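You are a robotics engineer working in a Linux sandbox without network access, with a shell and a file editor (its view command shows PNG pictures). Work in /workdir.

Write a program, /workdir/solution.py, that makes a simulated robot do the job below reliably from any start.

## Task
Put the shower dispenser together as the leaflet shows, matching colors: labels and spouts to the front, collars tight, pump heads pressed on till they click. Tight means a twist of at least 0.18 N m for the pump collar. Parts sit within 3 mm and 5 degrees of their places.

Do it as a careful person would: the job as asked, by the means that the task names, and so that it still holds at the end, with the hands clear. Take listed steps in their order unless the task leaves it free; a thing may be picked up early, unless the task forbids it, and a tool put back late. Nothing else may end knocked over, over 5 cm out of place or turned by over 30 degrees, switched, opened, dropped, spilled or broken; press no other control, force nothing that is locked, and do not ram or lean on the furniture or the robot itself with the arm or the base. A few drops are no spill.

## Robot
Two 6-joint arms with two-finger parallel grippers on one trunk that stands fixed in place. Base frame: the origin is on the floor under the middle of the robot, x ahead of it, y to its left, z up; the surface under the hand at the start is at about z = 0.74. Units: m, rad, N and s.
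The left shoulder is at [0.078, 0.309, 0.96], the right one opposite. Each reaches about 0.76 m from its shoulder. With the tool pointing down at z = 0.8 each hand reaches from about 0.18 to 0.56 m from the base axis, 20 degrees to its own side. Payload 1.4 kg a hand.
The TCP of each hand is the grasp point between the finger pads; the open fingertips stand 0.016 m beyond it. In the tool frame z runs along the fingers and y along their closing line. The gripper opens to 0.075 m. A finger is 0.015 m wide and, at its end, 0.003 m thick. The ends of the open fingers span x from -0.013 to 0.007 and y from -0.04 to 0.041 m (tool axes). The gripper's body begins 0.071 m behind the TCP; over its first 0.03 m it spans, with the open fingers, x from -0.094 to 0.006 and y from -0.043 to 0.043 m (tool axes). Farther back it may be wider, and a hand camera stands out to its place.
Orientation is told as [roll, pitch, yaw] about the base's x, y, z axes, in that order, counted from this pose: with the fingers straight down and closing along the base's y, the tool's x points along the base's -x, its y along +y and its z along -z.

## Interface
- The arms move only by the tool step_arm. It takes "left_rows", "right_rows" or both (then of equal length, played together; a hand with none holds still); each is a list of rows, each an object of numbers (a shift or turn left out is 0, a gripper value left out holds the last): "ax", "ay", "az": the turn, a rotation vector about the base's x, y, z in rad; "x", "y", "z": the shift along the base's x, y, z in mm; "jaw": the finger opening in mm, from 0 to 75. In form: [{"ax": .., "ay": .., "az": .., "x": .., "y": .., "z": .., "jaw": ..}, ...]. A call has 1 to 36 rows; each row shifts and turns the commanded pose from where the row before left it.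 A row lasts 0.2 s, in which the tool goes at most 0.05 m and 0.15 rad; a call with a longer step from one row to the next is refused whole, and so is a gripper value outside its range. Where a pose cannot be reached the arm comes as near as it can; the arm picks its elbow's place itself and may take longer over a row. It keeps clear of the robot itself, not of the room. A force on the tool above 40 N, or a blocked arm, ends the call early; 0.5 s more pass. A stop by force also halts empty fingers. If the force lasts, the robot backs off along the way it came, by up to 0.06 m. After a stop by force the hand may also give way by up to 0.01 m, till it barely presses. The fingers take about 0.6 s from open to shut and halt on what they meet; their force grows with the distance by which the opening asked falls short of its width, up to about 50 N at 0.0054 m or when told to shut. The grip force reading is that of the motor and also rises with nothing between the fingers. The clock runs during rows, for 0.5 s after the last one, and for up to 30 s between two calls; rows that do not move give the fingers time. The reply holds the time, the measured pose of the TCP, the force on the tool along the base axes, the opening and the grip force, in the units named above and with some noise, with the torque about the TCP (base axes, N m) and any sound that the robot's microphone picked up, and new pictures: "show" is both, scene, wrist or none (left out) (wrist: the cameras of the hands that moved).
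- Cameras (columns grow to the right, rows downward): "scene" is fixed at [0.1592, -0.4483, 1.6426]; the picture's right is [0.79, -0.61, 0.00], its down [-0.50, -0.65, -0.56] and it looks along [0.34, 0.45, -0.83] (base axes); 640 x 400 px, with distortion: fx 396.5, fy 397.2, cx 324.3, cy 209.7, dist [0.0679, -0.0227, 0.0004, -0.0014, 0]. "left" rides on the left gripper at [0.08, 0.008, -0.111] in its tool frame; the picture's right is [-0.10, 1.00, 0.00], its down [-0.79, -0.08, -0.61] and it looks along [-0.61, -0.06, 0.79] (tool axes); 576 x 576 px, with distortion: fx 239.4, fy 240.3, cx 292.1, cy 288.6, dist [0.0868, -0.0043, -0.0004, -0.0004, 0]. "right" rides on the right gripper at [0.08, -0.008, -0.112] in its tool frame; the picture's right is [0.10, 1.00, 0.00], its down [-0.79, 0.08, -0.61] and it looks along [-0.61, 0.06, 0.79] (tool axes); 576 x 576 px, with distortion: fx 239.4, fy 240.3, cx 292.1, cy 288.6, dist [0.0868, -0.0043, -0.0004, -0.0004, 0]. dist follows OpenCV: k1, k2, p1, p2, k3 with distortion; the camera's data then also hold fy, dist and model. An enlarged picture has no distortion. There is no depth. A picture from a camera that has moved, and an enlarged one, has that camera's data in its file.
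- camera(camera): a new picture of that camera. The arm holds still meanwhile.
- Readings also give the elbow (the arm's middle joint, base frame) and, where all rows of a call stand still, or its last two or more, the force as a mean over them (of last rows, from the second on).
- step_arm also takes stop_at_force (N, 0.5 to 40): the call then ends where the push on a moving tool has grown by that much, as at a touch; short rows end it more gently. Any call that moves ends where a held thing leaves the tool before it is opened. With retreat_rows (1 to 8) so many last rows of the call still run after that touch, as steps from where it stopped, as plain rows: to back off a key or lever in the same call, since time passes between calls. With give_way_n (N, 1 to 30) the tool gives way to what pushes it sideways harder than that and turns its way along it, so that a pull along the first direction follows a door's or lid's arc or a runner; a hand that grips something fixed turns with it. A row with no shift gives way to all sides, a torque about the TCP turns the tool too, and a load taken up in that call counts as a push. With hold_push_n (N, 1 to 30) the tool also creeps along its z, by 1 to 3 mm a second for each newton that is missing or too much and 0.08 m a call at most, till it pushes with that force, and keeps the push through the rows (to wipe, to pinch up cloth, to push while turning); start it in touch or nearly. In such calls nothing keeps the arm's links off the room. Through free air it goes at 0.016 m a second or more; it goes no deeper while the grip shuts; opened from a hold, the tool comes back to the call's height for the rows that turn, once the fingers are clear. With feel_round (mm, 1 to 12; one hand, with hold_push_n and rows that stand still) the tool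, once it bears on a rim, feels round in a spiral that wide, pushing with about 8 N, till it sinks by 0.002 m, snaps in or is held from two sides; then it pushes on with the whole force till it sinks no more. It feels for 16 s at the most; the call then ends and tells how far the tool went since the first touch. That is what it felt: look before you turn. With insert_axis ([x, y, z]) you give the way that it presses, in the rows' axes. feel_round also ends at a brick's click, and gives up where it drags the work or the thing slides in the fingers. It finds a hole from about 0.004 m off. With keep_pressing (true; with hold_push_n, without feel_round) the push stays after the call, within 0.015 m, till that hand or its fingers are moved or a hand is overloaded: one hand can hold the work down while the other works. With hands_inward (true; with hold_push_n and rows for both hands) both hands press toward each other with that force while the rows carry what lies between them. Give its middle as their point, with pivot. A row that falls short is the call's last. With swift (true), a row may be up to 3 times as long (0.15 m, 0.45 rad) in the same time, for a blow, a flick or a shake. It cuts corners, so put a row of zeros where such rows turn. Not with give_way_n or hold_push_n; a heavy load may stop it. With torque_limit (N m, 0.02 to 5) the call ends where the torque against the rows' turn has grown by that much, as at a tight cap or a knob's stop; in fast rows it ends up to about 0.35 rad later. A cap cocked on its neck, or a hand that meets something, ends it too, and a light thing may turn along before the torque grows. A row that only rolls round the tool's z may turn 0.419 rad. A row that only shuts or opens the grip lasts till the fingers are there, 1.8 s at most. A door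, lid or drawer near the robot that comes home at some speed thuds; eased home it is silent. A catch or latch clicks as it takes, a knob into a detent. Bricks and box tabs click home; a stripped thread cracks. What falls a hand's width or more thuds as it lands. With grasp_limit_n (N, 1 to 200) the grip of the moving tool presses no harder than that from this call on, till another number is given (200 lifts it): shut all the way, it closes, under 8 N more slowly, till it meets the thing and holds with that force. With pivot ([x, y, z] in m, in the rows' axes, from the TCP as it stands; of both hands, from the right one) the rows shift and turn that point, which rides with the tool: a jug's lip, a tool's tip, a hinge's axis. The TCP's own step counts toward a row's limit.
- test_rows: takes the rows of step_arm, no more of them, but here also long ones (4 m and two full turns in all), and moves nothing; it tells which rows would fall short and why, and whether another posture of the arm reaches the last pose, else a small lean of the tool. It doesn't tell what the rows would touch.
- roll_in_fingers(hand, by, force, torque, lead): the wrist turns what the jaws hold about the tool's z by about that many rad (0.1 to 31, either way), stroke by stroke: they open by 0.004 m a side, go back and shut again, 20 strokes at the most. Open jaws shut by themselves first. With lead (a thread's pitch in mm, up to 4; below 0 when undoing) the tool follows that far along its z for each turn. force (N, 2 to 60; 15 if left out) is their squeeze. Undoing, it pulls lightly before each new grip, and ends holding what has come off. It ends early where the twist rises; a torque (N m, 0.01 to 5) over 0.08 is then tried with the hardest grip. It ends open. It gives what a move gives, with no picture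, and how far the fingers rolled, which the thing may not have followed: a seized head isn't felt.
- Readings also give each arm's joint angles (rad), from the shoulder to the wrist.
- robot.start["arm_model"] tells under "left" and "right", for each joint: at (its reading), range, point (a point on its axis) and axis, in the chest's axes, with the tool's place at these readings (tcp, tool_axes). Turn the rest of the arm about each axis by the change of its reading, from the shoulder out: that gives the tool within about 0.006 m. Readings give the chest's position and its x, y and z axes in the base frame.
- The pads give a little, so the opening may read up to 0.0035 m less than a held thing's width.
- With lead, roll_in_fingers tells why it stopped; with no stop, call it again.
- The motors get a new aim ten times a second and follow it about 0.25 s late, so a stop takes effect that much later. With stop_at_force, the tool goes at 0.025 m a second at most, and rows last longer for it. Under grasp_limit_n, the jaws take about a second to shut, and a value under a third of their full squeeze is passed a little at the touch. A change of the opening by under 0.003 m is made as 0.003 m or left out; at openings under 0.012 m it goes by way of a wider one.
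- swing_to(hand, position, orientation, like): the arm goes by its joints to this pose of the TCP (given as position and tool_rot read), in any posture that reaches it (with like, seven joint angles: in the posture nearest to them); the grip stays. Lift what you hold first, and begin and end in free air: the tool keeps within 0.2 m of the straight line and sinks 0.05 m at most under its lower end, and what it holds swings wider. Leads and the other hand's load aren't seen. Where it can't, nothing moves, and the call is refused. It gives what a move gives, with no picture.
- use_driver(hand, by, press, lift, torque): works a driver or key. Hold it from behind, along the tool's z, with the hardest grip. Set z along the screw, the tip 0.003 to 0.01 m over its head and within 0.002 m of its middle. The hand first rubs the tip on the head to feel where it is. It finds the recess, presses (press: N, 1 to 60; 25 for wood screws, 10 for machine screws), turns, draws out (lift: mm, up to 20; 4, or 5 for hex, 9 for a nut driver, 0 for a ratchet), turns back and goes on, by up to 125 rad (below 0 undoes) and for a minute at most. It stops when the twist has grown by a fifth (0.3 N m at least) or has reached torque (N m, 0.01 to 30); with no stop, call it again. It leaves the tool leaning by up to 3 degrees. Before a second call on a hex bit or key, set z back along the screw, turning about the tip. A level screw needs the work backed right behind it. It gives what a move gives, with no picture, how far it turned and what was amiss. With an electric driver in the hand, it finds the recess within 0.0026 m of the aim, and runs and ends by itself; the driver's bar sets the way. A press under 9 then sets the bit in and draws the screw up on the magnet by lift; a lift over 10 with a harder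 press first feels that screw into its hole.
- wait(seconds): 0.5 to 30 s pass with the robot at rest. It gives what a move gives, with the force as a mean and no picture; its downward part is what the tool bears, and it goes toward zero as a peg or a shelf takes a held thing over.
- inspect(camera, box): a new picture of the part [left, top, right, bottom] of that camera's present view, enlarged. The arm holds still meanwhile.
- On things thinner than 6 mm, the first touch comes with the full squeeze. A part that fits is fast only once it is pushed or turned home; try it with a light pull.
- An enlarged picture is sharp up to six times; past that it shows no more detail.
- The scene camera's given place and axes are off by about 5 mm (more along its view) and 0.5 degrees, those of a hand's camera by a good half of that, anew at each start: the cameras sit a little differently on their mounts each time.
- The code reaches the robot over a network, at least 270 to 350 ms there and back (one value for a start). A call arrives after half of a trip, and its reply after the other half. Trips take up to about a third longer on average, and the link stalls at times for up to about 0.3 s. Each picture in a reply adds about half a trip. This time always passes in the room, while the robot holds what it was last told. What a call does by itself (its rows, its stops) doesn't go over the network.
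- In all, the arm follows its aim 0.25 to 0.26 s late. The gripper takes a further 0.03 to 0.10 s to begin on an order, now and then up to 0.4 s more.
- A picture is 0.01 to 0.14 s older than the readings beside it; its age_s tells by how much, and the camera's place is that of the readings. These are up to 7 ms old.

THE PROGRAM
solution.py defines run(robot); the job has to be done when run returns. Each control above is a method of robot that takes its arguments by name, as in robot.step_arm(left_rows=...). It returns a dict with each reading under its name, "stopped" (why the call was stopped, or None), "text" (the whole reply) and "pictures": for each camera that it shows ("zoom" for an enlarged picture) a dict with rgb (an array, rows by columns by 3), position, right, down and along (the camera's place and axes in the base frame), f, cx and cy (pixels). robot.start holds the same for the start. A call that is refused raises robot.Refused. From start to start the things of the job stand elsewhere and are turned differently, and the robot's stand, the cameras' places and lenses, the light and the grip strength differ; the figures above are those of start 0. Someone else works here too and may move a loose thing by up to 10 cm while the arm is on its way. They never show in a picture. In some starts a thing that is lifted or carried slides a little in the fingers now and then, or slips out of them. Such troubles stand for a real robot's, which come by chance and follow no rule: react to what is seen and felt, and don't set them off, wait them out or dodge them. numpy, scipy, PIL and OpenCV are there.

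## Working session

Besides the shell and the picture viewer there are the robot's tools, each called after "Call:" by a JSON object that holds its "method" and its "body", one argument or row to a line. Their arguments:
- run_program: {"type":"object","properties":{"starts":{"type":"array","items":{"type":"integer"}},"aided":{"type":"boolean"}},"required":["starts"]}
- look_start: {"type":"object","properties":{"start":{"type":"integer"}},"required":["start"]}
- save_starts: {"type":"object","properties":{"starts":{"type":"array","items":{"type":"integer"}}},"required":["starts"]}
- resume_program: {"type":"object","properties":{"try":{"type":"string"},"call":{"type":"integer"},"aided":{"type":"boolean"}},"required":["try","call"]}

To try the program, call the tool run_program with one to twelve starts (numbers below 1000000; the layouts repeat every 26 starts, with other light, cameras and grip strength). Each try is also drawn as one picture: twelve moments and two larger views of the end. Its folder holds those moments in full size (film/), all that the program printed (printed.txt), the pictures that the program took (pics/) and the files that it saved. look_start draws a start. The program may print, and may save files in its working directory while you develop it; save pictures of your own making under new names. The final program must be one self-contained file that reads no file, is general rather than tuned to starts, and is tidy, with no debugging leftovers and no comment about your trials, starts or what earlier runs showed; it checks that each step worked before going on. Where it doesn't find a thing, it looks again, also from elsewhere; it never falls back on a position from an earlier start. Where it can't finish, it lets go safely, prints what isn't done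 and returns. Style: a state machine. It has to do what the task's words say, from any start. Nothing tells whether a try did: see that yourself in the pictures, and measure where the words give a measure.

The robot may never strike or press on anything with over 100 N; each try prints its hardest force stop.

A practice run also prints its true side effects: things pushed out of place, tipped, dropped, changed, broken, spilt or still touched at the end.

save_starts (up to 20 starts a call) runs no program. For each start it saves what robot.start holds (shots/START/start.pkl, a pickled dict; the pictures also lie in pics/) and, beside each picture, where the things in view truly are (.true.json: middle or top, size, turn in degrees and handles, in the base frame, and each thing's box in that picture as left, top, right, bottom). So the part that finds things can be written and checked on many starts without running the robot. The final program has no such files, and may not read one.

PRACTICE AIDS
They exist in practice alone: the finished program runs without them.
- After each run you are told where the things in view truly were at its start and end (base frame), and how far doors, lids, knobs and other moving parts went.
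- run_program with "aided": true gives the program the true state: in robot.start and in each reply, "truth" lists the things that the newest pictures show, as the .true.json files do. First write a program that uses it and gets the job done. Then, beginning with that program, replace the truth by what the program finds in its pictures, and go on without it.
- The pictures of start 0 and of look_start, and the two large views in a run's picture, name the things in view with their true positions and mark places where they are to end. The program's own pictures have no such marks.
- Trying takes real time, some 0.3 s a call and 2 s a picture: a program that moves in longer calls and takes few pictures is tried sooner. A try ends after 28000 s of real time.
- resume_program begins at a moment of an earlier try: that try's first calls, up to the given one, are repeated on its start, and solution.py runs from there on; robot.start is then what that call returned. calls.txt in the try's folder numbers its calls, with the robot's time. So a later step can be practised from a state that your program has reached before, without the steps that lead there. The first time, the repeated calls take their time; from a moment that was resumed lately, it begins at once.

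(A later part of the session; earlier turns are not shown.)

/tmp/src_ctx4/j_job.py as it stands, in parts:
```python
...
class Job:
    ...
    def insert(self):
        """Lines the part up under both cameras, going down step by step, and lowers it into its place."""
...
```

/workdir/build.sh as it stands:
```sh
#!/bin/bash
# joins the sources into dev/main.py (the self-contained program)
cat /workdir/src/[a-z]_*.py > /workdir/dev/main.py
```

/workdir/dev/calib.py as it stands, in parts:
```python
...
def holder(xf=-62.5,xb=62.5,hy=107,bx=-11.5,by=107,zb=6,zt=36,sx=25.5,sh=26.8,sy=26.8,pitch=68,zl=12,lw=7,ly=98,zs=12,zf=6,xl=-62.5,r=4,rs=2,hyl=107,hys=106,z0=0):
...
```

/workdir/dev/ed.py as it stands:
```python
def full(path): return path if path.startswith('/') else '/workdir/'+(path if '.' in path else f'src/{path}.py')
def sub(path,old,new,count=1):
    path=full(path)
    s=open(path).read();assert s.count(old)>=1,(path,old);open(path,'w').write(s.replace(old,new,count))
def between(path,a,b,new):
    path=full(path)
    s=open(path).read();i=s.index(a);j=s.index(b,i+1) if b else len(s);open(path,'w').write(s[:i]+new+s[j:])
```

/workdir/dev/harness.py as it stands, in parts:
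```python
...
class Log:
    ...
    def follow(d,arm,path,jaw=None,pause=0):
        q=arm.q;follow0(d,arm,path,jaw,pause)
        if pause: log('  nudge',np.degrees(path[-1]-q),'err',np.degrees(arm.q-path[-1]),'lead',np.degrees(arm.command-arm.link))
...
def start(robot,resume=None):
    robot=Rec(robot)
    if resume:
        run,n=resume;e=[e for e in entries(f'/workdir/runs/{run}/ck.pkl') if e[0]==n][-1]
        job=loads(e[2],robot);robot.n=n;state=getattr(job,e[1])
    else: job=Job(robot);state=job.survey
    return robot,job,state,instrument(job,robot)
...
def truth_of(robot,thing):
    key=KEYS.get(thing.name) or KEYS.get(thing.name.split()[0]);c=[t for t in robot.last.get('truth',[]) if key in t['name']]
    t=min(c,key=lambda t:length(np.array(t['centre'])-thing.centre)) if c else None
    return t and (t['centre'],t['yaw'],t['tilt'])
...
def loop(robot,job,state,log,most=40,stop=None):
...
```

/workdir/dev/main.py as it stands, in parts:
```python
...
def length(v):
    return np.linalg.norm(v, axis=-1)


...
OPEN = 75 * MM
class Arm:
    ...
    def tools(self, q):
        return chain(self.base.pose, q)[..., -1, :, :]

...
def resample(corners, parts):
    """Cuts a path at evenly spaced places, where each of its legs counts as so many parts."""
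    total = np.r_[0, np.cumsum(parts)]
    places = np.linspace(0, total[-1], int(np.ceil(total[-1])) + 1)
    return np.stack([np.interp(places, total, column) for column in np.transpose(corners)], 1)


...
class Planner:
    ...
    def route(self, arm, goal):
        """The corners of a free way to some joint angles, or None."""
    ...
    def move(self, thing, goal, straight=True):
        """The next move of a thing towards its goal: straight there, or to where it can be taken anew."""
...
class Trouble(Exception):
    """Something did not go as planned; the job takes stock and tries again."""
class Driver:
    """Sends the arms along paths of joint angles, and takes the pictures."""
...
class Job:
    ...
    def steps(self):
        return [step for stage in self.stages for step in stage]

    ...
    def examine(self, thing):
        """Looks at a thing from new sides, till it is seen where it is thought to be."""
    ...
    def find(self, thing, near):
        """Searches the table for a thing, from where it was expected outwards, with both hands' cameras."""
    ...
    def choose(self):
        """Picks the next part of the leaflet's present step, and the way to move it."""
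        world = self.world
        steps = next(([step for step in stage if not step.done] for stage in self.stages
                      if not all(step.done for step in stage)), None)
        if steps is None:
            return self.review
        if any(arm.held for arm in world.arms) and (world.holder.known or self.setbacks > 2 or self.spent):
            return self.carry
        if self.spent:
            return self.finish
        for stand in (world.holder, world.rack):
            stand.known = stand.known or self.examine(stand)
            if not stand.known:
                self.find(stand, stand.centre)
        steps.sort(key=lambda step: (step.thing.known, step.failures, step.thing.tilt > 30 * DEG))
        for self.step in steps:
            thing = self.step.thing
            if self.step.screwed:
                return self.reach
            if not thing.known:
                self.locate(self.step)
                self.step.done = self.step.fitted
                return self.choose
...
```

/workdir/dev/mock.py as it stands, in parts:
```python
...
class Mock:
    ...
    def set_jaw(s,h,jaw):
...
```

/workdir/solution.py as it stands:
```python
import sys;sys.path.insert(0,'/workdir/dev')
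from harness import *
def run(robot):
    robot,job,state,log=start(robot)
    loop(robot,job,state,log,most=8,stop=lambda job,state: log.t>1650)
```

```bash
cd /workdir && python3 - <<'EOF'
import sys;sys.path.insert(0,'dev')
from ed import *
J='j_job'
between(J,"        if any(arm.held for arm in world.arms) and (world.holder.known","        steps.sort(key",'''        holding = any(arm.held for arm in world.arms)
        for stand in (world.holder, world.rack):
            if not (stand.known or self.spent or holding and self.setbacks > 2):
                stand.known = self.examine(stand)
                if not stand.known:
                    self.find(stand, stand.centre)
        if holding:
            return self.carry
        if self.spent:
            return self.finish
''')
EOF
./build.sh
cat > dev/drop.py <<'EOF'
import sys;sys.path.insert(0,'/workdir/dev')
from harness import *
# practice of the recovery: lets go of some parts on their way; start -> {name: share of the way}
PLAN={112:{},79:{'pump 1':.45,'purple head':.4},55:{'collar 1':.4,'teal head':.5},57:{'yoke':.4,'collar 3':.5},
      61:{'trough':.5,'pump 3':.35},64:{'collar 2':.3,'orange head':.3}}
def run(robot):
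    plan=dict(PLAN.get(int(os.getcwd().split('start')[-1]),{}))
    M.MOST_SEARCHES=0
    robot,job,state,log=start(robot)
    travel0=Driver.travel
    def travel(d,arm,goal,jaw=None):
        if arm.held and arm.held.name in plan and job.move.final and not arm.held.mislabelled:
            corners=d.planner.route(arm,goal)
            if corners is not None:
                q=resample(corners,np.abs(np.diff(corners,axis=0)).max(1)/0.02+.01);p=arm.tools(q)[:,:2,3]
                k=int(np.argmax(length(p-p[0])>plan.pop(arm.held.name)*length(p[-1]-p[0])))
                d.follow(arm,resample(q[:k+2],np.full(k+1,.3)));j=arm.jaw
                try: d.set_jaw(arm,min(arm.width+.012,OPEN));d.set_jaw(arm,j)
                except Trouble as t: log('stop',t)
                log('LET GO',arm.held.name,arm.held.centre,truth_of(robot,arm.held))
                raise Trouble('practice drop of the '+arm.held.name)
        return travel0(d,arm,goal,jaw)
    Driver.travel=travel
    loop(robot,job,state,log,most=10,stop=lambda job,state: log.t>1650)
EOF
cp dev/drop.py solution.py; timeout 500 python3 dev/mock.py 2 3 2>&1 | tail -2; sed -n 1,200p dev/mock.py | head -90
```

```text
The dispenser is together.
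2 [0.45 0.13] placed 14  t=905 cpu=34 pics=196 trL2 boL22 boL15 boL14 yoL23 puL53 puL60 puR48 coL16 coL34 coL42 orL30 heL1* heL18 heL24 {('left', 'pump 2'): (-2, 418)}  [6, 6, 7]
"""offline stand-in for the robot: kinematic arms with friction, truth-fed vision"""
import sys;sys.path.insert(0,'/workdir/dev')
from harness import *
import copy
ST=pickle.load(open('/workdir/shots/0/start.pkl','rb'))
class Mock:
    Refused=RuntimeError
    def __init__(s,seed,board=None,lie=None):
        s.r=r=np.random.default_rng(seed);s.t=0.;s.n=0;s.hits={};s.pics=0
        bx,by=board or [(.548,-.02),(.498,-.02),(.448,.13),(.498,.03),(.498,.08),(.448,-.02),(.398,.03),(.398,.13),(.448,.08),(.548,.03)][seed%10]
        B=shift(bx,by,MAT);s.B=B;U=r.uniform;P={}
        P['holder']=B@shift(.045);P['rack']=B@shift(.11,-.26);P['yoke']=B@shift(-.095,-.255,.012)
        for k in range(3):
            P[f'pump {k+1}']=P['rack']@shift(0,.05-.05*k,.011);P[f'collar {k+1}']=B@shift(.005+U(-.02,.02),-.19-.065*k+U(-.012,.012))
        s.shape={t.name:t.shape for t in World(ST).things};s.kind={t.name:t.kind for t in World(ST).things}
        def put(n,f,gap=.008):
            for _ in range(500):
                T=f();pts=apply(T,s.shape[n].points)
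                if all(s.shape[m].distance(apply(inverse(Q),pts)).min()>gap and s.shape[n].distance(apply(inverse(T)@Q,s.shape[m].points)).min()>gap for m,Q in P.items()): break
            P[n]=T
        put('trough',lambda:B@shift(U(-.135,-.06),U(-.04,.06))@turn(Z,r.normal(0,.35)))
        for c,y in zip(COLOURS,(.316,.17,.245)): put(c+' head',lambda:B@shift(U(-.125,-.07),y+U(-.04,.02))@turn(Z,U(0,7)))
        lie=r.random()<.4 if lie is None else lie;lc=COLOURS[r.integers(3)]
        for c in COLOURS:
            if lie and c==lc: put(c+' bottle',lambda:shift(min(bx+U(.16,.21),.715),by+U(.27,.34),TABLE+.026)@turn(Z,U(-.3,.7))@turn(Y,np.pi/2)@turn(Z,r.integers(4)*np.pi/2))
            else: put(c+' bottle',lambda:B@shift(U(-.04,.135),U(.16,.33))@turn(Z,U(0,7)),.02)
        s.P=P;s.on={'pump 1':'rack','pump 2':'rack','pump 3':'rack'};s.A={}
        w=World(ST)
        for a in w.arms:
            s.A[a.name]=dict(mount=a.mount,base=a.mount@motion(r.normal(0,1,6)*spread(4,.3)),off=r.normal(0,1,6)*np.array([.6,.6,.6,2.2,2,2.2])*DEG,q=a.link.copy(),cmd=chain(a.mount,a.link)[-1],jaw=.075,width=.075,held=None,eye=a.eye,cam=a.eye@motion(r.normal(0,1,6)*spread(2,.2)),side=a.side)
        s.start=dict(ST);s.last={};s.turns={}
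    def tool(s,h): a=s.A[h];return chain(a['base'],a['q']+a['off'])[-1]
    def reply(s,stopped=None):
        d=dict(stopped=stopped,text='',time_s=s.t,pictures={})
        for h,a in s.A.items():
            T=chain(a['mount'],a['q'])[-1];d[h+'_position']=T[:3,3];d[h+'_tool_rot']=Rotation.from_matrix((T@inverse(DOWN))[:3,:3]).as_euler('xyz');d[h+'_gripper_width']=a['width'];d[h+'_torque']=[0,0,.5];d[h+'_grasp_force']=0;d[h+'_contact_force']=[0,0,0]
        s.last=d;return d
    def hit(s,k,v):
        if v<-.001: s.hits[k]=min(s.hits.get(k,(0,0)),(round(v*1e3),s.n))
    def step_arm(s,**kw):
        s.n+=1;h='left' if 'left_rows' in kw else 'right';a=s.A[h];rows=kw[h+'_rows'];assert 1<=len(rows)<=36
        s.t+=.2*len(rows)+.85
        if kw.get('hold_push_n'):
            if kw['hold_push_n']<14: return s.reply()
            n=a['held'][0];b=[c for c in s.on if 'bottle' in c];b=min(b,key=lambda b:length((s.P[b]-s.P[n])[:2,3]));T=s.P[b]@shift(z=HEAD_SEAT*MM)@inverse(a['held'][1]);a['q']=joints_for(a['base'],T)-a['off'];s.P[n]=T@a['held'][1];return dict(s.reply(),heard='snap')
        for row in rows:
            v=np.array([row.get(k,0) for k in 'xyz'])*MM;w=np.array([row.get(k,0) for k in('ax','ay','az')]);assert length(v)<=.05 and length(w)<=.15,(v,w)
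            a['cmd']=pose(Rotation.from_rotvec(w).as_matrix()@a['cmd'][:3,:3],a['cmd'][:3,3]+v);c=joints_for(a['mount'],a['cmd'])
            k=s.r.uniform(.8,1.2,6);a['q']=np.clip(a['q'],c-k*np.array([.3,.75,.45,.7,.55,.5])*DEG,c+k*np.array([.3,.8,.8,.5,.5,.4])*DEG)
            T=s.tool(h)
            if a['held'] and a['held'][0]=='holder':
                Q=T@a['held'][1];Q=shift(*Q[:2,3],MAT)@turn(Z,np.arctan2(Q[Y,X],Q[X,X]));D=Q@inverse(s.P['holder'])
                for n in ['holder']+[n for n in s.on if s.on[n]=='holder']: s.P[n]=D@s.P[n]
            elif a['held']: s.P[a['held'][0]]=T@a['held'][1]
            if 'jaw' in row: s.set_jaw(h,row['jaw']*MM)
            b=hand_balls(a['width'],a['side']);pts=apply(T,b[:,:3]);s.hit((h,'table'),(pts[:,Z]-b[:,3]-TABLE).min())
            for n,Q in s.P.items():
                if a['held'] and a['held'][0]==n: continue
                d=(s.shape[n].distance(apply(inverse(Q),pts))-b[:,3])
                if not (a['width']==.031 and not a['held']): s.hit((h,n),(d[FINGERS:] if n in('trough','holder') else d[TIPS:]).min())
        return s.reply()
    def set_jaw(s,h,jaw):
        a=s.A[h];T=s.tool(h);pad=apply(T,np.array([[0,0,PAD]]))[0];a['jaw']=jaw
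        if a['held']:
            if jaw>a['held'][2]: s.drop(a['held'][0]);a['held']=None;a['width']=jaw
            return
        best=None
        for n,Q in s.P.items():
            k=s.kind[n]
            if k.holds:
                d=length(apply(Q@k.grips,np.array([[0,0,PAD]]))[:,0]-pad);i=np.argmin(d)
                if d[i]<.011 and jaw<k.widths[i]<a['width'] and (best is None or k.widths[i]>best[2]): best=d[i],n,k.widths[i],apply(inverse(T)@Q@k.grips[i],np.array([[0,0,PAD]]))[0]
        if best and best[1].startswith('collar') and best[1] in s.on:
            n=best[1];a['width']=.031;s.t+=.8;s.turns[n]=s.turns.get(n,0)+1;s.P[n]=s.P[s.on[n]]@shift(z=max(117,123-s.turns[n])*MM)
        elif best:
            _,n,w,p=best;a['held']=(n,shift(y=-p[Y])@inverse(T)@s.P[n],w);a['width']=w-.001;s.on.pop(n,0);s.t+=.4
        else: a['width']=jaw
    def drop(s,n):
        if n=='holder': return
        Q=s.P[n];H=s.P['holder'];k=s.kind[n];bottles=[c+' bottle' for c in COLOURS if c+' bottle' in s.on]
        seats={id(TROUGH):[('holder',H@shift(-.03335,0,.008))],id(YOKE):[('holder',H@shift(.0255,0,.1143))],id(BOTTLE):[('holder',H@shift(.0255,y*MM,.008)) for y in SOCKETS]}.get(id(k)) or [(b,s.P[b]@shift(z={id(PUMP):PUMP_SEAT,id(COLLAR):COLLAR_SEAT+6,id(HEAD):HEAD_SEAT}[id(k)]*MM)) for b in bottles]
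        for on,G in seats:
            D=inverse(G)@Q
            if length(D[:2,3])<.006 and D[Z,3]<.03:
                yaw=np.arctan2(D[Y,X],D[X,X]);s.P[n]=G@turn(Z,yaw if k in(PUMP,COLLAR,HEAD) else np.round(yaw/np.pi*2)*np.pi/2);s.on[n]=on;return
        if Q[Z,Z]>.7: s.P[n]=shift(*Q[:2,3],MAT)@turn(Z,np.arctan2(Q[Y,X],Q[X,X]))
        else:
            G=shift(*Q[:2,3],MAT+.026)@turn(Z,np.arctan2(Q[Y,Z],Q[X,Z]))@turn(Y,np.pi/2);D=inverse(G)@Q;s.P[n]=G@turn(Z,np.round(np.arctan2(D[Y,X],D[X,X])/np.pi*2)*np.pi/2)
    def swing_to(s,hand,position,orientation):
        s.n+=1;s.A[hand]['cmd']=pose(Rotation.from_euler('xyz',orientation).as_matrix(),position)@DOWN;s.t+=1.5;return s.reply()
```

```bash
cd /workdir; ls; wc -l src/*.py; cat dev/drop.py; cat build.sh
```

```text
E006.pkl
armdata.pkl
build.sh
cams006.pkl
dev
err007.pkl
err007b.pkl
errD.pkl
heads.pkl
kin0.py
mont.py
ov.py
pics
rack006.pkl
runs
shots
solution.py
src
src_ctx8
src_ctx9
start0
t.py
t2.py
t3.py
t4.py
t5.py
t6.py
t7.py
t8.py
t9.py
v
   160 src/a_geometry.py
   160 src/b_shapes.py
   283 src/c_vision.py
   116 src/d_belief.py
   126 src/e_arm.py
   134 src/f_parts.py
   221 src/g_world.py
   277 src/h_planner.py
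   165 src/i_driver.py
   649 src/j_job.py
  2291 total
import sys;sys.path.insert(0,'/workdir/dev')
from harness import *
# practice of the recovery: lets go of some parts on their way; start -> {name: share of the way}
PLAN={112:{},79:{'pump 1':.45,'purple head':.4},55:{'collar 1':.4,'teal head':.5},57:{'yoke':.4,'collar 3':.5},
      61:{'trough':.5,'pump 3':.35},64:{'collar 2':.3,'orange head':.3}}
def run(robot):
    plan=dict(PLAN.get(int(os.getcwd().split('start')[-1]),{}))
    M.MOST_SEARCHES=0
    robot,job,state,log=start(robot)
    travel0=Driver.travel
    def travel(d,arm,goal,jaw=None):
        if arm.held and arm.held.name in plan and job.move.final and not arm.held.mislabelled:
            corners=d.planner.route(arm,goal)
            if corners is not None:
                q=resample(corners,np.abs(np.diff(corners,axis=0)).max(1)/0.02+.01);p=arm.tools(q)[:,:2,3]
                k=int(np.argmax(length(p-p[0])>plan.pop(arm.held.name)*length(p[-1]-p[0])))
                d.follow(arm,resample(q[:k+2],np.full(k+1,.3)));j=arm.jaw
                try: d.set_jaw(arm,min(arm.width+.012,OPEN));d.set_jaw(arm,j)
                except Trouble as t: log('stop',t)
                log('LET GO',arm.held.name,arm.held.centre,truth_of(robot,arm.held))
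                raise Trouble('practice drop of the '+arm.held.name)
        return travel0(d,arm,goal,jaw)
    Driver.travel=travel
    loop(robot,job,state,log,most=10,stop=lambda job,state: log.t>1650)
#!/bin/bash
# joins the sources into dev/main.py (the self-contained program)
cat /workdir/src/[a-z]_*.py > /workdir/dev/main.py
```

```bash
cd /workdir; ./build.sh; cp dev/drop.py solution.py; cat dev/harness.py
```

```text
"""development wrapper: recording, checkpoints, logging"""
import sys,os,pickle,time,io,traceback
sys.path.insert(0,'/workdir/dev')
import importlib;sys.modules['main']=importlib.import_module(os.environ.get('MAIN','main'))
import main as M
from main import *
from rec import Rec
np.set_printoptions(precision=2,suppress=True,linewidth=200)
SHARED={k:v for k,v in vars(M).items() if isinstance(v,Kind)}
SHARED.update({k+'.shape':v.shape for k,v in list(SHARED.items())})
class P(pickle.Pickler):
    def persistent_id(s,o):
        if isinstance(o,Rec) or type(o).__name__=='Mock': return 'robot'
        if isinstance(o,(Kind,Shape)):
            for k,v in SHARED.items():
                if v is o: return k
class U(pickle.Unpickler):
    robot=None
    def persistent_load(s,k): return s.robot if k=='robot' else SHARED[k]
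def dumps(o):
    f=io.BytesIO();P(f).dump(o);return f.getvalue()
def loads(b,robot=None):
    u=U(io.BytesIO(b));u.robot=robot;return u.load()
def entries(path):
    with open(path,'rb') as f:
        while True:
            try: yield pickle.load(f)
            except (EOFError,pickle.UnpicklingError): return
class Log:
    def __init__(s,robot): s.robot=robot;s.f=open('log.txt','w');s.ck=open('ck.pkl','wb');s.ov=open('ov.pkl','wb');s.t=0
    def __call__(s,*a):
        s.t=s.robot.last.get('time_s',s.t);print('%d %.0f'%(s.robot.n,s.t),*a,file=s.f,flush=True)
def instrument(job,robot):
    log=Log(robot);job_world=job.world
    watch0,search0,settle0,pic0=World.match,World.search,Driver.settle,Driver.picture
    def match(w,picture,thing):
        m=watch0(w,picture,thing);d=twist_of(inverse(inverse(picture.camera.pose)@thing.pose)@m.T)
        c=motion(d)[:3]@np.r_[thing.shape.centre,1]-thing.shape.centre
        log('   see',picture.n,thing.name,'%.2f/%d d=%.1f %.1fdeg'%(m.support,m.points,length(c)*1e3,np.degrees(length(d[3:]))))
        pickle.dump((picture.n,thing.name,m.T,m.support,{t.name:inverse(picture.camera.pose)@t.pose for t in w.known()},[(inverse(picture.camera.pose)@a.pose,a.width) for a in w.arms]),log.ov);log.ov.flush()
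        return m
    def search(w,picture,thing,*a):
        r=search0(w,picture,thing,*a);log('   search',thing.name,r,thing.centre.round(3) if r else '');return r
    miss0=Job.miss
    def miss(j):
        r=miss0(j);l='  miss %.1f h %.1f %s'%(r[0]*1e3,r[1]*1e3,(inverse(j.place(r[1]))@j.step.thing.pose)[:2,3]*1e3)
        if l!=getattr(log,'lastmiss',0): log(l)
        log.lastmiss=l;return r
    def settle(d,arm,tool,point,tol,**k):
        n=robot.n;settle0(d,arm,tool,point,tol,**k);log('  settle %d calls'%(robot.n-n),((arm.pose-tool)@np.r_[point,1])[:3]*1e3)
    follow0=Driver.follow
    def follow(d,arm,path,jaw=None,pause=0):
        q=arm.q;follow0(d,arm,path,jaw,pause)
        if pause: log('  nudge',np.degrees(path[-1]-q),'err',np.degrees(arm.q-path[-1]),'lead',np.degrees(arm.command-arm.link))
    Driver.follow=follow
    def picture(d,*a,**k):
        p=pic0(d,*a,**k);p.n=robot.n;return p
    Driver.picture=picture
    doubt0=World.doubt
    def doubt(w,t): log('   doubt');doubt0(w,t)
    World.doubt=doubt
    Job.miss=miss
    World.match,World.search,Driver.settle=match,search,settle
    return log
def start(robot,resume=None):
    robot=Rec(robot)
    if resume:
        run,n=resume;e=[e for e in entries(f'/workdir/runs/{run}/ck.pkl') if e[0]==n][-1]
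        job=loads(e[2],robot);robot.n=n;state=getattr(job,e[1])
    else: job=Job(robot);state=job.survey
    return robot,job,state,instrument(job,robot)
def checkpoint(job,robot,log,name):
    keep=job.driver.reply;job.driver.reply={k:v for k,v in keep.items() if k!='pictures'}
    pickle.dump((robot.n,name,dumps(job)),log.ck);log.ck.flush();job.driver.reply=keep
    s,m=job.step,job.move
    log('==',name,s.thing.name if s else '',('%s lean %.0f head %.0f %s'%(m.arm.name,np.degrees(np.arccos(-m.arm.pose[2,2])),np.degrees(np.arctan2(-m.arm.pose[0,1],m.arm.pose[1,1])),'' if m.final else 'STAGE')) if m else '','cpu %.0f'%time.process_time())
KEYS={'holder':'holder','trough':'trough','yoke':'yoke','teal bottle':'shampoo','purple bottle':'conditioner','orange bottle':'body wash','teal head':'teal pump','purple head':'purple pump','orange head':'orange pump','pump':'dip tube','collar':'collar'}
def truth_of(robot,thing):
    key=KEYS.get(thing.name) or KEYS.get(thing.name.split()[0]);c=[t for t in robot.last.get('truth',[]) if key in t['name']]
    t=min(c,key=lambda t:length(np.array(t['centre'])-thing.centre)) if c else None
    return t and (t['centre'],t['yaw'],t['tilt'])
def status(job,robot,log,arm,tag):
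    r=job.driver.reply;h=arm.name;extra=[l for l in r['text'].split('\n') if not l.startswith(('left','right','chest','time_s'))]
    log(tag,'z %.1f'%(arm.pose[2,3]*1e3),'lead',np.degrees(arm.command-arm.link),'F',r.get(h+'_mean force') or r[h+'_contact_force'],'T',r[h+'_torque'],'w %.1f g %.0f'%(arm.width*1e3,r[h+'_grasp_force']),truth_of(robot,job.step.thing),r['stopped'],extra,{k:v for k,v in r.items() if not k.startswith(('left','right','chest','time_s','text','pictures','truth','stopped','real','cpu'))})
def loop(robot,job,state,log,most=40,stop=None):
    while state:
        checkpoint(job,robot,log,state.__name__);name=state.__name__
        if stop and stop(job,state): break
        try:
            state=state()
            if name=='verify' and job.step.done:
                s=job.step;D=inverse(s.nearest_goal)@s.thing.pose;log('DONE',s.thing.name,(D[:3,3]*1e3).round(1),np.degrees(rotvec(D)).round(1),truth_of(robot,s.thing))
        except (Trouble,robot.Refused) as t:
            print(robot.n,name,str(t)[:150]);log('TROUBLE',t);state=job.recover
            if job.troubles>=most: break
```

Call:
{"method": "run_program", "body": {
  "starts": [112,79,55,57,61,64],
  "aided": true
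}}

```text
start 112: the program ran to its end; ended at 1101 s after 655 calls; force stops 0; side effects: none; picture: runs/023_start112/film.png
truly, at the start (base frame, m): square shampoo bottle middle [0.412, 0.231, 0.812], turned -113.0 degrees; dip tube pump middle [0.558, -0.23, 0.831], turned -90.0 degrees; square conditioner bottle middle [0.657, 0.368, 0.779], turned 133.0 degrees; dip tube pump middle [0.558, -0.28, 0.831], turned -90.0 degrees; square body wash bottle middle [0.571, 0.172, 0.812], turned -139.0 degrees; dip tube pump middle [0.558, -0.33, 0.831], turned -90.0 degrees; bamboo neck yoke middle [0.353, -0.275, 0.763], turned -90.0 degrees; long drip trough middle [0.333, -0.02, 0.755], turned -90.0 degrees; pump collar middle [0.462, -0.22, 0.757], turned -87.0 degrees; teal pump head middle [0.332, 0.296, 0.759], turned -75.0 degrees; pump collar middle [0.453, -0.275, 0.757], turned -90.0 degrees; purple pump head middle [0.346, 0.166, 0.759], turned -88.0 degrees; pump collar middle [0.466, -0.341, 0.757], turned -157.0 degrees; orange pump head middle [0.331, 0.225, 0.759], turned -90.0 degrees
truly, at the end (base frame, m): square shampoo bottle middle [0.52, 0.047, 0.82], turned -90.0 degrees; dip tube pump middle [0.519, 0.048, 0.849], turned -52.0 degrees; square conditioner bottle middle [0.519, -0.02, 0.82], turned -91.0 degrees; dip tube pump middle [0.519, -0.02, 0.849], turned -70.0 degrees; square body wash bottle middle [0.519, -0.088, 0.82], turned -91.0 degrees; dip tube pump middle [0.519, -0.089, 0.849], turned -75.0 degrees; bamboo neck yoke middle [0.519, -0.021, 0.864], turned -90.0 degrees; long drip trough middle [0.459, -0.02, 0.763], turned -90.0 degrees; pump collar middle [0.52, 0.047, 0.881], turned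 -64.0 degrees; teal pump head middle [0.502, 0.048, 0.92], turned -91.0 degrees; pump collar middle [0.519, -0.02, 0.881], turned -83.0 degrees; purple pump head middle [0.503, -0.019, 0.92], turned -90.0 degrees; pump collar middle [0.519, -0.088, 0.881], turned -153.0 degrees; orange pump head middle [0.502, -0.088, 0.92], turned -91.0 degrees
145 align the label of the purple bottle is on another side
The dispenser is together.

start 79: the program ran to its end; ended at 1470 s after 890 calls; force stops 0; side effects: none; picture: runs/023_start79/film.png
truly, at the start (base frame, m): square shampoo bottle middle [0.462, 0.283, 0.812], turned -26.0 degrees; dip tube pump middle [0.608, -0.23, 0.831], turned -90.0 degrees; square conditioner bottle middle [0.566, 0.26, 0.812], turned 179.0 degrees; dip tube pump middle [0.608, -0.28, 0.831], turned -90.0 degrees; square body wash bottle middle [0.762, 0.257, 0.766], turned 85.0 degrees; dip tube pump middle [0.608, -0.33, 0.831], turned -90.0 degrees; bamboo neck yoke middle [0.403, -0.275, 0.763], turned -90.0 degrees; long drip trough middle [0.409, 0.008, 0.755], turned -73.0 degrees; pump collar middle [0.522, -0.222, 0.757], turned 148.0 degrees; teal pump head middle [0.382, 0.296, 0.759], turned -75.0 degrees; pump collar middle [0.503, -0.275, 0.757], turned -90.0 degrees; purple pump head middle [0.382, 0.151, 0.759], turned -110.0 degrees; pump collar middle [0.503, -0.34, 0.757], turned -90.0 degrees; orange pump head middle [0.42, 0.215, 0.759], turned 77.0 degrees
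truly, at the end (base frame, m): square shampoo bottle middle [0.538, 0.049, 0.82], turned -90.0 degrees; dip tube pump middle [0.538, 0.05, 0.849], turned -44.0 degrees; square conditioner bottle middle [0.537, -0.018, 0.82], turned -90.0 degrees; dip tube pump middle [0.537, -0.019, 0.849], turned -66.0 degrees; square body wash bottle middle [0.537, -0.086, 0.82], turned -90.0 degrees; dip tube pump middle [0.538, -0.086, 0.849], turned -68.0 degrees; bamboo neck yoke middle [0.538, -0.017, 0.864], turned -90.0 degrees; long drip trough middle [0.48, -0.019, 0.763], turned 90.0 degrees; pump collar middle [0.538, 0.049, 0.881], turned 100.0 degrees; teal pump head middle [0.521, 0.05, 0.919], turned -92.0 degrees; pump collar middle [0.537, -0.018, 0.881], turned -90.0 degrees; purple pump head middle [0.477, -0.061, 0.769], turned 111.0 degrees; pump collar middle [0.537, -0.086, 0.881], turned -87.0 degrees; orange pump head middle [0.521, -0.085, 0.92], turned -94.0 degrees
48 enter the trough is not where it should be
56 align the trough is not where it should be
73 enter the trough is not where it should be
84 approach the trough is not where it was seen
285 carry practice drop of the pump 1
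681 carry practice drop of the purple head
817 press the left arm was stopped: stopped in row 1 (left hand): the arm was blocked (hand on something outside); the commanded pose is now the measured one
832 verify the purple head is not in its place
888 choose the purple head is nowhere to be seen
Not done: purple head.

start 55: the program ran to its end; ended at 1358 s after 843 calls; force stops 0; side effects: none; picture: runs/023_start55/film.png
truly, at the start (base frame, m): square shampoo bottle middle [0.493, 0.344, 0.812], turned 26.0 degrees; dip tube pump middle [0.608, -0.18, 0.831], turned -90.0 degrees; square conditioner bottle middle [0.542, 0.177, 0.812], turned 3.0 degrees; dip tube pump middle [0.608, -0.23, 0.831], turned -90.0 degrees; square body wash bottle middle [0.637, 0.223, 0.812], turned -122.0 degrees; dip tube pump middle [0.608, -0.28, 0.831], turned -90.0 degrees; bamboo neck yoke middle [0.403, -0.225, 0.763], turned -90.0 degrees; long drip trough middle [0.403, 0.047, 0.755], turned -109.0 degrees; pump collar middle [0.503, -0.16, 0.757], turned -90.0 degrees; teal pump head middle [0.391, 0.328, 0.759], turned 72.0 degrees; pump collar middle [0.503, -0.225, 0.757], turned -90.0 degrees; purple pump head middle [0.372, 0.208, 0.759], turned -78.0 degrees; pump collar middle [0.503, -0.29, 0.757], turned -90.0 degrees; orange pump head middle [0.381, 0.275, 0.759], turned -90.0 degrees; dispenser board middle [0.498, 0.03, 0.803], turned -90.0 degrees; bamboo dispenser holder middle [0.543, 0.03, 0.766], turned -90.0 degrees
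truly, at the end (base frame, m): square shampoo bottle middle [0.537, 0.1, 0.82], turned -90.0 degrees; dip tube pump middle [0.537, 0.101, 0.849], turned -68.0 degrees; square conditioner bottle middle [0.537, 0.034, 0.82], turned -90.0 degrees; dip tube pump middle [0.538, 0.033, 0.849], turned -69.0 degrees; square body wash bottle middle [0.538, -0.036, 0.82], turned -90.0 degrees; dip tube pump middle [0.539, -0.036, 0.849], turned -75.0 degrees; bamboo neck yoke middle [0.536, 0.033, 0.864], turned 90.0 degrees; long drip trough middle [0.479, 0.033, 0.763], turned -90.0 degrees; pump collar middle [0.537, 0.1, 0.881], turned 177.0 degrees; teal pump head middle [0.52, 0.101, 0.92], turned -90.0 degrees; pump collar middle [0.537, 0.034, 0.881], turned -80.0 degrees; purple pump head middle [0.521, 0.034, 0.92], turned -92.0 degrees; pump collar middle [0.538, -0.036, 0.881], turned -85.0 degrees; orange pump head middle [0.522, -0.036, 0.92], turned -89.0 degrees
163 approach the left arm was stopped: left hand out of reach, approached as far as the arm can
164 recover it found no way there; nothing moved
165 approach the right arm was stopped: right hand out of reach, approached as far as the arm can
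166 recover it found no way there; nothing moved
288 carry practice drop of the collar 1
789 carry practice drop of the teal head
The dispenser is together.

start 57: the program ran to its end; ended at 365 s after 220 calls; force stops 0; side effects: none; picture: runs/023_start57/film.png
truly, at the start (base frame, m): square shampoo bottle middle [0.523, 0.212, 0.812], turned -52.0 degrees; dip tube pump middle [0.658, -0.23, 0.831], turned -90.0 degrees; square conditioner bottle middle [0.661, 0.29, 0.812], turned -68.0 degrees; dip tube pump middle [0.658, -0.28, 0.831], turned -90.0 degrees; square body wash bottle middle [0.684, 0.169, 0.812], turned -91.0 degrees; dip tube pump middle [0.658, -0.33, 0.831], turned -90.0 degrees; bamboo neck yoke middle [0.453, -0.275, 0.763], turned -90.0 degrees; long drip trough middle [0.433, -0.02, 0.755], turned -90.0 degrees; pump collar middle [0.553, -0.21, 0.757], turned -90.0 degrees; teal pump head middle [0.432, 0.296, 0.759], turned -75.0 degrees; pump collar middle [0.553, -0.275, 0.757], turned -90.0 degrees; purple pump head middle [0.476, 0.122, 0.759], turned 132.0 degrees; pump collar middle [0.533, -0.352, 0.757], turned 28.0 degrees; orange pump head middle [0.431, 0.225, 0.759], turned -90.0 degrees
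truly, at the end (base frame, m): square shampoo bottle middle [0.58, 0.042, 0.82], turned -90.0 degrees; dip tube pump middle [0.658, -0.23, 0.831], turned -90.0 degrees; square conditioner bottle middle [0.579, -0.026, 0.82], turned -91.0 degrees; dip tube pump middle [0.658, -0.28, 0.831], turned -90.0 degrees; square body wash bottle middle [0.577, -0.094, 0.82], turned -92.0 degrees; dip tube pump middle [0.658, -0.33, 0.831], turned -90.0 degrees; bamboo neck yoke middle [0.489, -0.155, 0.763], turned -76.0 degrees; long drip trough middle [0.521, -0.025, 0.763], turned -91.0 degrees; pump collar middle [0.553, -0.21, 0.757], turned -90.0 degrees; teal pump head middle [0.432, 0.296, 0.759], turned -75.0 degrees; pump collar middle [0.555, -0.275, 0.757], turned -89.0 degrees; purple pump head middle [0.476, 0.122, 0.759], turned 132.0 degrees; pump collar middle [0.533, -0.352, 0.757], turned 28.0 degrees; orange pump head middle [0.431, 0.225, 0.759], turned -90.0 degrees
121 grasp the left arm was stopped: stopped in row 4 (left hand): the held thing left the tool; the commanded pose is now the measured one
165 carry practice drop of the yoke
218 choose the yoke is nowhere to be seen
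Not done: yoke, pump 1, pump 2, pump 3, collar 1, collar 3, collar 2, orange head, purple head, teal head.

start 61: the program ran to its end; ended at 1091 s after 667 calls; force stops 0; side effects: none; picture: runs/023_start61/film.png
truly, at the start (base frame, m): square shampoo bottle middle [0.392, 0.338, 0.812], turned 3.0 degrees; dip tube pump middle [0.508, -0.18, 0.831], turned -90.0 degrees; square conditioner bottle middle [0.585, 0.328, 0.804], turned 91.0 degrees; dip tube pump middle [0.508, -0.23, 0.831], turned -90.0 degrees; square body wash bottle middle [0.404, 0.201, 0.812], turned -4.0 degrees; dip tube pump middle [0.508, -0.28, 0.831], turned -90.0 degrees; bamboo neck yoke middle [0.303, -0.225, 0.763], turned -90.0 degrees; long drip trough middle [0.261, -0.011, 0.755], turned -90.0 degrees; pump collar middle [0.403, -0.16, 0.757], turned -90.0 degrees; teal pump head middle [0.286, 0.329, 0.759], turned -158.0 degrees; pump collar middle [0.403, -0.225, 0.757], turned -90.0 degrees; purple pump head middle [0.281, 0.148, 0.759], turned -20.0 degrees; pump collar middle [0.403, -0.29, 0.757], turned -90.0 degrees; orange pump head middle [0.264, 0.238, 0.759], turned -106.0 degrees; dispenser board middle [0.398, 0.03, 0.803], turned -90.0 degrees; bamboo dispenser holder middle [0.442, 0.03, 0.766], turned -90.0 degrees
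truly, at the end (base frame, m): square shampoo bottle middle [0.469, 0.099, 0.82], turned -90.0 degrees; dip tube pump middle [0.47, 0.099, 0.849], turned -53.0 degrees; square conditioner bottle middle [0.469, 0.03, 0.82], turned -90.0 degrees; dip tube pump middle [0.469, 0.03, 0.849], turned -50.0 degrees; square body wash bottle middle [0.469, -0.038, 0.82], turned -91.0 degrees; dip tube pump middle [0.469, -0.038, 0.849], turned -82.0 degrees; bamboo neck yoke middle [0.47, 0.03, 0.864], turned -90.0 degrees; long drip trough middle [0.411, 0.029, 0.763], turned -90.0 degrees; pump collar middle [0.469, 0.099, 0.881], turned -68.0 degrees; teal pump head middle [0.453, 0.099, 0.92], turned -89.0 degrees; pump collar middle [0.469, 0.03, 0.881], turned -85.0 degrees; purple pump head middle [0.452, 0.03, 0.92], turned -90.0 degrees; pump collar middle [0.469, -0.038, 0.881], turned -78.0 degrees; orange pump head middle [0.452, -0.037, 0.92], turned -91.0 degrees
30 carry practice drop of the trough
35 align the trough is not where it should be
43 align the trough is not where it should be
138 align the label of the purple bottle is on another side
289 carry practice drop of the pump 3
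The dispenser is together.

start 64: the program ran to its end; ended at 645 s after 375 calls; force stops 0; side effects: none; picture: runs/023_start64/film.png
truly, at the start (base frame, m): square shampoo bottle middle [0.578, 0.448, 0.81], turned 140.0 degrees; dip tube pump middle [0.508, -0.08, 0.831], turned -90.0 degrees; square conditioner bottle middle [0.487, 0.457, 0.812], turned 99.0 degrees; dip tube pump middle [0.508, -0.13, 0.831], turned -90.0 degrees; square body wash bottle middle [0.547, 0.313, 0.812], turned 13.0 degrees; dip tube pump middle [0.508, -0.18, 0.831], turned -90.0 degrees; bamboo neck yoke middle [0.303, -0.125, 0.763], turned -90.0 degrees; long drip trough middle [0.283, 0.13, 0.755], turned -90.0 degrees; pump collar middle [0.403, -0.06, 0.757], turned -90.0 degrees; teal pump head middle [0.303, 0.403, 0.759], turned -76.0 degrees; pump collar middle [0.403, -0.125, 0.757], turned -90.0 degrees; purple pump head middle [0.316, 0.266, 0.759], turned 97.0 degrees; pump collar middle [0.403, -0.19, 0.757], turned -90.0 degrees; orange pump head middle [0.3, 0.337, 0.759], turned 138.0 degrees; dispenser board middle [0.398, 0.13, 0.803], turned -90.0 degrees; bamboo dispenser holder middle [0.443, 0.13, 0.766], turned -90.0 degrees
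truly, at the end (base frame, m): square shampoo bottle middle [0.468, 0.198, 0.82], turned -90.0 degrees; dip tube pump middle [0.469, 0.198, 0.849], turned -69.0 degrees; square conditioner bottle middle [0.468, 0.129, 0.82], turned -90.0 degrees; dip tube pump middle [0.469, 0.129, 0.849], turned -73.0 degrees; square body wash bottle middle [0.469, 0.063, 0.82], turned -90.0 degrees; dip tube pump middle [0.469, 0.063, 0.849], turned -72.0 degrees; bamboo neck yoke middle [0.469, 0.131, 0.864], turned -90.0 degrees; long drip trough middle [0.41, 0.131, 0.763], turned -90.0 degrees; pump collar middle [0.468, 0.198, 0.887], turned -26.0 degrees; teal pump head middle [0.303, 0.403, 0.759], turned -76.0 degrees; pump collar middle [0.468, 0.129, 0.887], turned -51.0 degrees; purple pump head middle [0.316, 0.266, 0.759], turned 97.0 degrees; pump collar middle [0.496, -0.102, 0.757], turned -82.0 degrees; orange pump head middle [0.3, 0.337, 0.759], turned 138.0 degrees; dispenser board middle [0.398, 0.13, 0.803], turned -90.0 degrees; bamboo dispenser holder middle [0.443, 0.13, 0.766], turned -90.0 degrees
127 align the label of the purple bottle is on another side
149 align the label of the teal bottle is on another side
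364 carry practice drop of the collar 2
368 choose no grip reaches the collar 2
369 choose no grip reaches the collar 2
370 choose no grip reaches the collar 2
371 choose no grip reaches the collar 2
372 choose no grip reaches the collar 2
373 choose no grip reaches the collar 2
374 choose no grip reaches the collar 2
375 choose no grip reaches the collar 2
```

```bash
cd /workdir; grep -v "^[0-9]* [0-9]*    see\|nudge" runs/023_start79/log.txt | awk '$1>=675 && $1<=840' | cut -c1-200 | head -150
```

```text
675 1146   settle 1 calls [-0.41 -1.59 -1.51]
678 1146 == carry purple head right lean 35 head 19  cpu 106
681 1155 LET GO purple head [0.44 0.08 0.95] ([0.431, 0.144, 0.757], -25.0, 84)
681 1155 TROUBLE practice drop of the purple head
681 1155 == recover purple head right lean 36 head 25  cpu 106
683 1157 == choose purple head right lean 36 head 25  cpu 106
686 1157    search purple head False 
689 1157    search purple head True [0.42 0.15 0.76]
689 1157 == choose purple head right lean 21 head 20  cpu 108
689 1157 == approach teal head left lean 13 head 1  cpu 108
692 1157 == grasp teal head left lean 36 head -6  cpu 109
695 1182   settle 1 calls [-0.39  0.08  1.47]
698 1182 == carry teal head left lean 35 head -6  cpu 109
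699 1190 == align teal head left lean 35 head -22  cpu 109
699 1190   miss 2.5 h 30.0 [ 1.66 -1.9 ]
701 1190   miss 2.2 h 30.1 [ 2.09 -0.59]
704 1193   miss 2.6 h 16.0 [-2.3   1.11]
705 1196   miss 2.6 h 13.6 [ 2.55 -0.38]
708 1197   miss 3.2 h 15.3 [-2.8   1.65]
709 1200   miss 2.8 h 20.8 [ 2.62 -1.  ]
710 1202   miss 2.4 h 22.9 [-1.98  1.35]
713 1204   miss 1.3 h 21.7 [1.3 0.3]
714 1207   miss 3.6 h 26.3 [ 3.2  -1.75]
715 1208   miss 1.5 h 24.0 [ 1.36 -0.54]
716 1210   miss 0.4 h 23.1 [ 0.39 -0.06]
716 1210 == enter teal head left lean 33 head -22  cpu 111
717 1212   miss 2.5 h 11.5 [2.43 0.66]
718 1214   miss 5.0 h 12.5 [ 4.24 -2.68]
720 1214   miss 5.0 h 12.5 [ 3.79 -3.31]
721 1216 == align teal head left lean 35 head -22  cpu 112
721 1216   miss 4.2 h 15.6 [ 3.86 -1.63]
723 1216   miss 3.1 h 12.5 [ 3.09 -0.23]
726 1219   miss 1.9 h 16.9 [-1.27  1.37]
727 1222   miss 2.2 h 20.3 [ 2.17 -0.13]
730 1224   miss 4.2 h 20.9 [-4.2  -0.47]
731 1227   miss 3.9 h 27.7 [ 3.36 -2.04]
732 1229   miss 2.4 h 26.7 [ 2.15 -1.1 ]
735 1231   miss 1.1 h 24.3 [0.58 0.89]
736 1234   miss 0.6 h 23.4 [ 0.61 -0.15]
736 1234 == enter teal head left lean 34 head -22  cpu 113
737 1236   miss 1.8 h 14.5 [ 1.65 -0.62]
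738 1237   miss 2.9 h 11.1 [ 2.68 -1.1 ]
740 1237   miss 2.2 h 11.2 [ 2.2  -0.37]
740 1237 == lower teal head left lean 32 head -22  cpu 114
740 1237 == press teal head left lean 32 head -22  cpu 114
741 1240   miss 2.8 h 9.8 [ 2.55 -1.2 ]
742 1241   miss 1.8 h 4.2 [0.52 1.72]
743 1242   miss 1.3 h 3.0 [-1.23  0.4 ]
747 1242    doubt
747 1242 == release teal head left lean 36 head -23  cpu 115
747 1242   miss 0.3 h 0.3 [ 0.31 -0.12]
749 1248 == verify teal head left lean 35 head -23  cpu 115
751 1248    doubt
751 1248 DONE teal head [0.2 0.1 0.1] [-0.1 -0.7 -0.2] ([0.52, 0.05, 0.92], -91.0, 1)
751 1248 == choose teal head left lean 34 head -22  cpu 115
751 1248 == approach orange head right lean 53 head 50  cpu 115
754 1248 == grasp orange head right lean 30 head 121  cpu 116
757 1261   settle 1 calls [-1.09  0.68 -1.96]
760 1261 == carry orange head right lean 31 head 121  cpu 116
761 1270 == align orange head right lean 30 head 18  cpu 116
761 1270   miss 2.6 h 25.7 [-0.5  -2.59]
763 1270   miss 5.6 h 25.9 [-4.15 -3.69]
766 1273    doubt
766 1273   miss 5.5 h 18.3 [-4.79 -2.6 ]
767 1277   miss 2.4 h 14.1 [-2.05 -1.21]
770 1278    doubt
770 1278   miss 2.6 h 13.5 [-2.33 -1.23]
771 1281   miss 0.7 h 14.9 [-0.72 -0.03]
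771 1281 == enter orange head right lean 31 head 17  cpu 118
772 1283   miss 0.5 h 10.7 [-0.47 -0.05]
773 1284   miss 0.6 h 9.4 [0.39 0.41]
773 1284 == lower orange head right lean 31 head 18  cpu 118
773 1284 == press orange head right lean 31 head 18  cpu 118
774 1286   miss 1.9 h 4.3 [1.4 1.3]
775 1286   miss 1.5 h 2.7 [1.47 0.23]
776 1288   miss 2.1 h 1.1 [ 1.72 -1.18]
780 1288 == release orange head right lean 31 head 17  cpu 119
780 1288   miss 0.2 h 0.3 [0.14 0.09]
782 1294 == verify orange head right lean 31 head 17  cpu 119
784 1294    doubt
784 1294 DONE orange head [0.2 0.  0.4] [-0.  -0.5 -0.1] ([0.521, -0.085, 0.92], -94.0, 1)
784 1294 == choose orange head right lean 30 head 17  cpu 120
784 1294 == approach purple head left lean 54 head -60  cpu 120
787 1294 == grasp purple head left lean 21 head -87  cpu 120
794 1313   settle 5 calls [ 2.32 -0.22 12.82]
797 1313 == carry purple head left lean 21 head -86  cpu 121
798 1323 == align purple head left lean 65 head -92  cpu 121
798 1323   miss 2.0 h 29.7 [ 0.2  -2.04]
800 1323    doubt
800 1323   miss 3.9 h 29.2 [-3.01 -2.53]
803 1326    doubt
803 1326   miss 0.8 h 17.6 [0.2  0.78]
804 1330   miss 1.0 h 14.5 [0.41 0.9 ]
807 1331    doubt
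807 1331   miss 1.5 h 15.5 [-1.45 -0.17]
808 1334   miss 0.3 h 16.4 [ 0.07 -0.28]
808 1334 == enter purple head left lean 70 head -91  cpu 123
809 1336   miss 0.3 h 14.5 [ 0.24 -0.16]
810 1338   miss 1.2 h 10.2 [-1.05 -0.47]
812 1338    doubt
812 1338   miss 0.5 h 10.6 [-0.32 -0.23]
812 1338 == lower purple head left lean 70 head -91  cpu 124
812 1338 == press purple head left lean 70 head -91  cpu 124
813 1340   miss 0.8 h 6.4 [ 0.48 -0.6 ]
814 1342   miss 0.3 h 4.2 [-0.05 -0.28]
815 1342   miss 0.3 h 3.6 [-0.24 -0.09]
816 1344   miss 0.5 h 2.7 [-0.48 -0.09]
817 1345 TROUBLE the left arm was stopped: stopped in row 1 (left hand): the arm was blocked (hand on something outside); the commanded pose is now the measured one
817 1345 == recover purple head left lean 73 head -91  cpu 124
819 1347 == release purple head left lean 73 head -91  cpu 124
819 1347   miss 3.3 h 7.3 [-1.51 -2.89]
821 1350 == verify purple head left lean 72 head -91  cpu 124
823 1350    doubt
825 1350    doubt
828 1350    doubt
830 1350    doubt
832 1350    doubt
832 1350 TROUBLE the purple head is not in its place
832 1350 == recover purple head left lean 38 head -60  cpu 127
832 1350 == choose purple head left lean 38 head -60  cpu 127
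834 1350    doubt
835 1350    doubt
837 1350    doubt
839 1350    doubt
```

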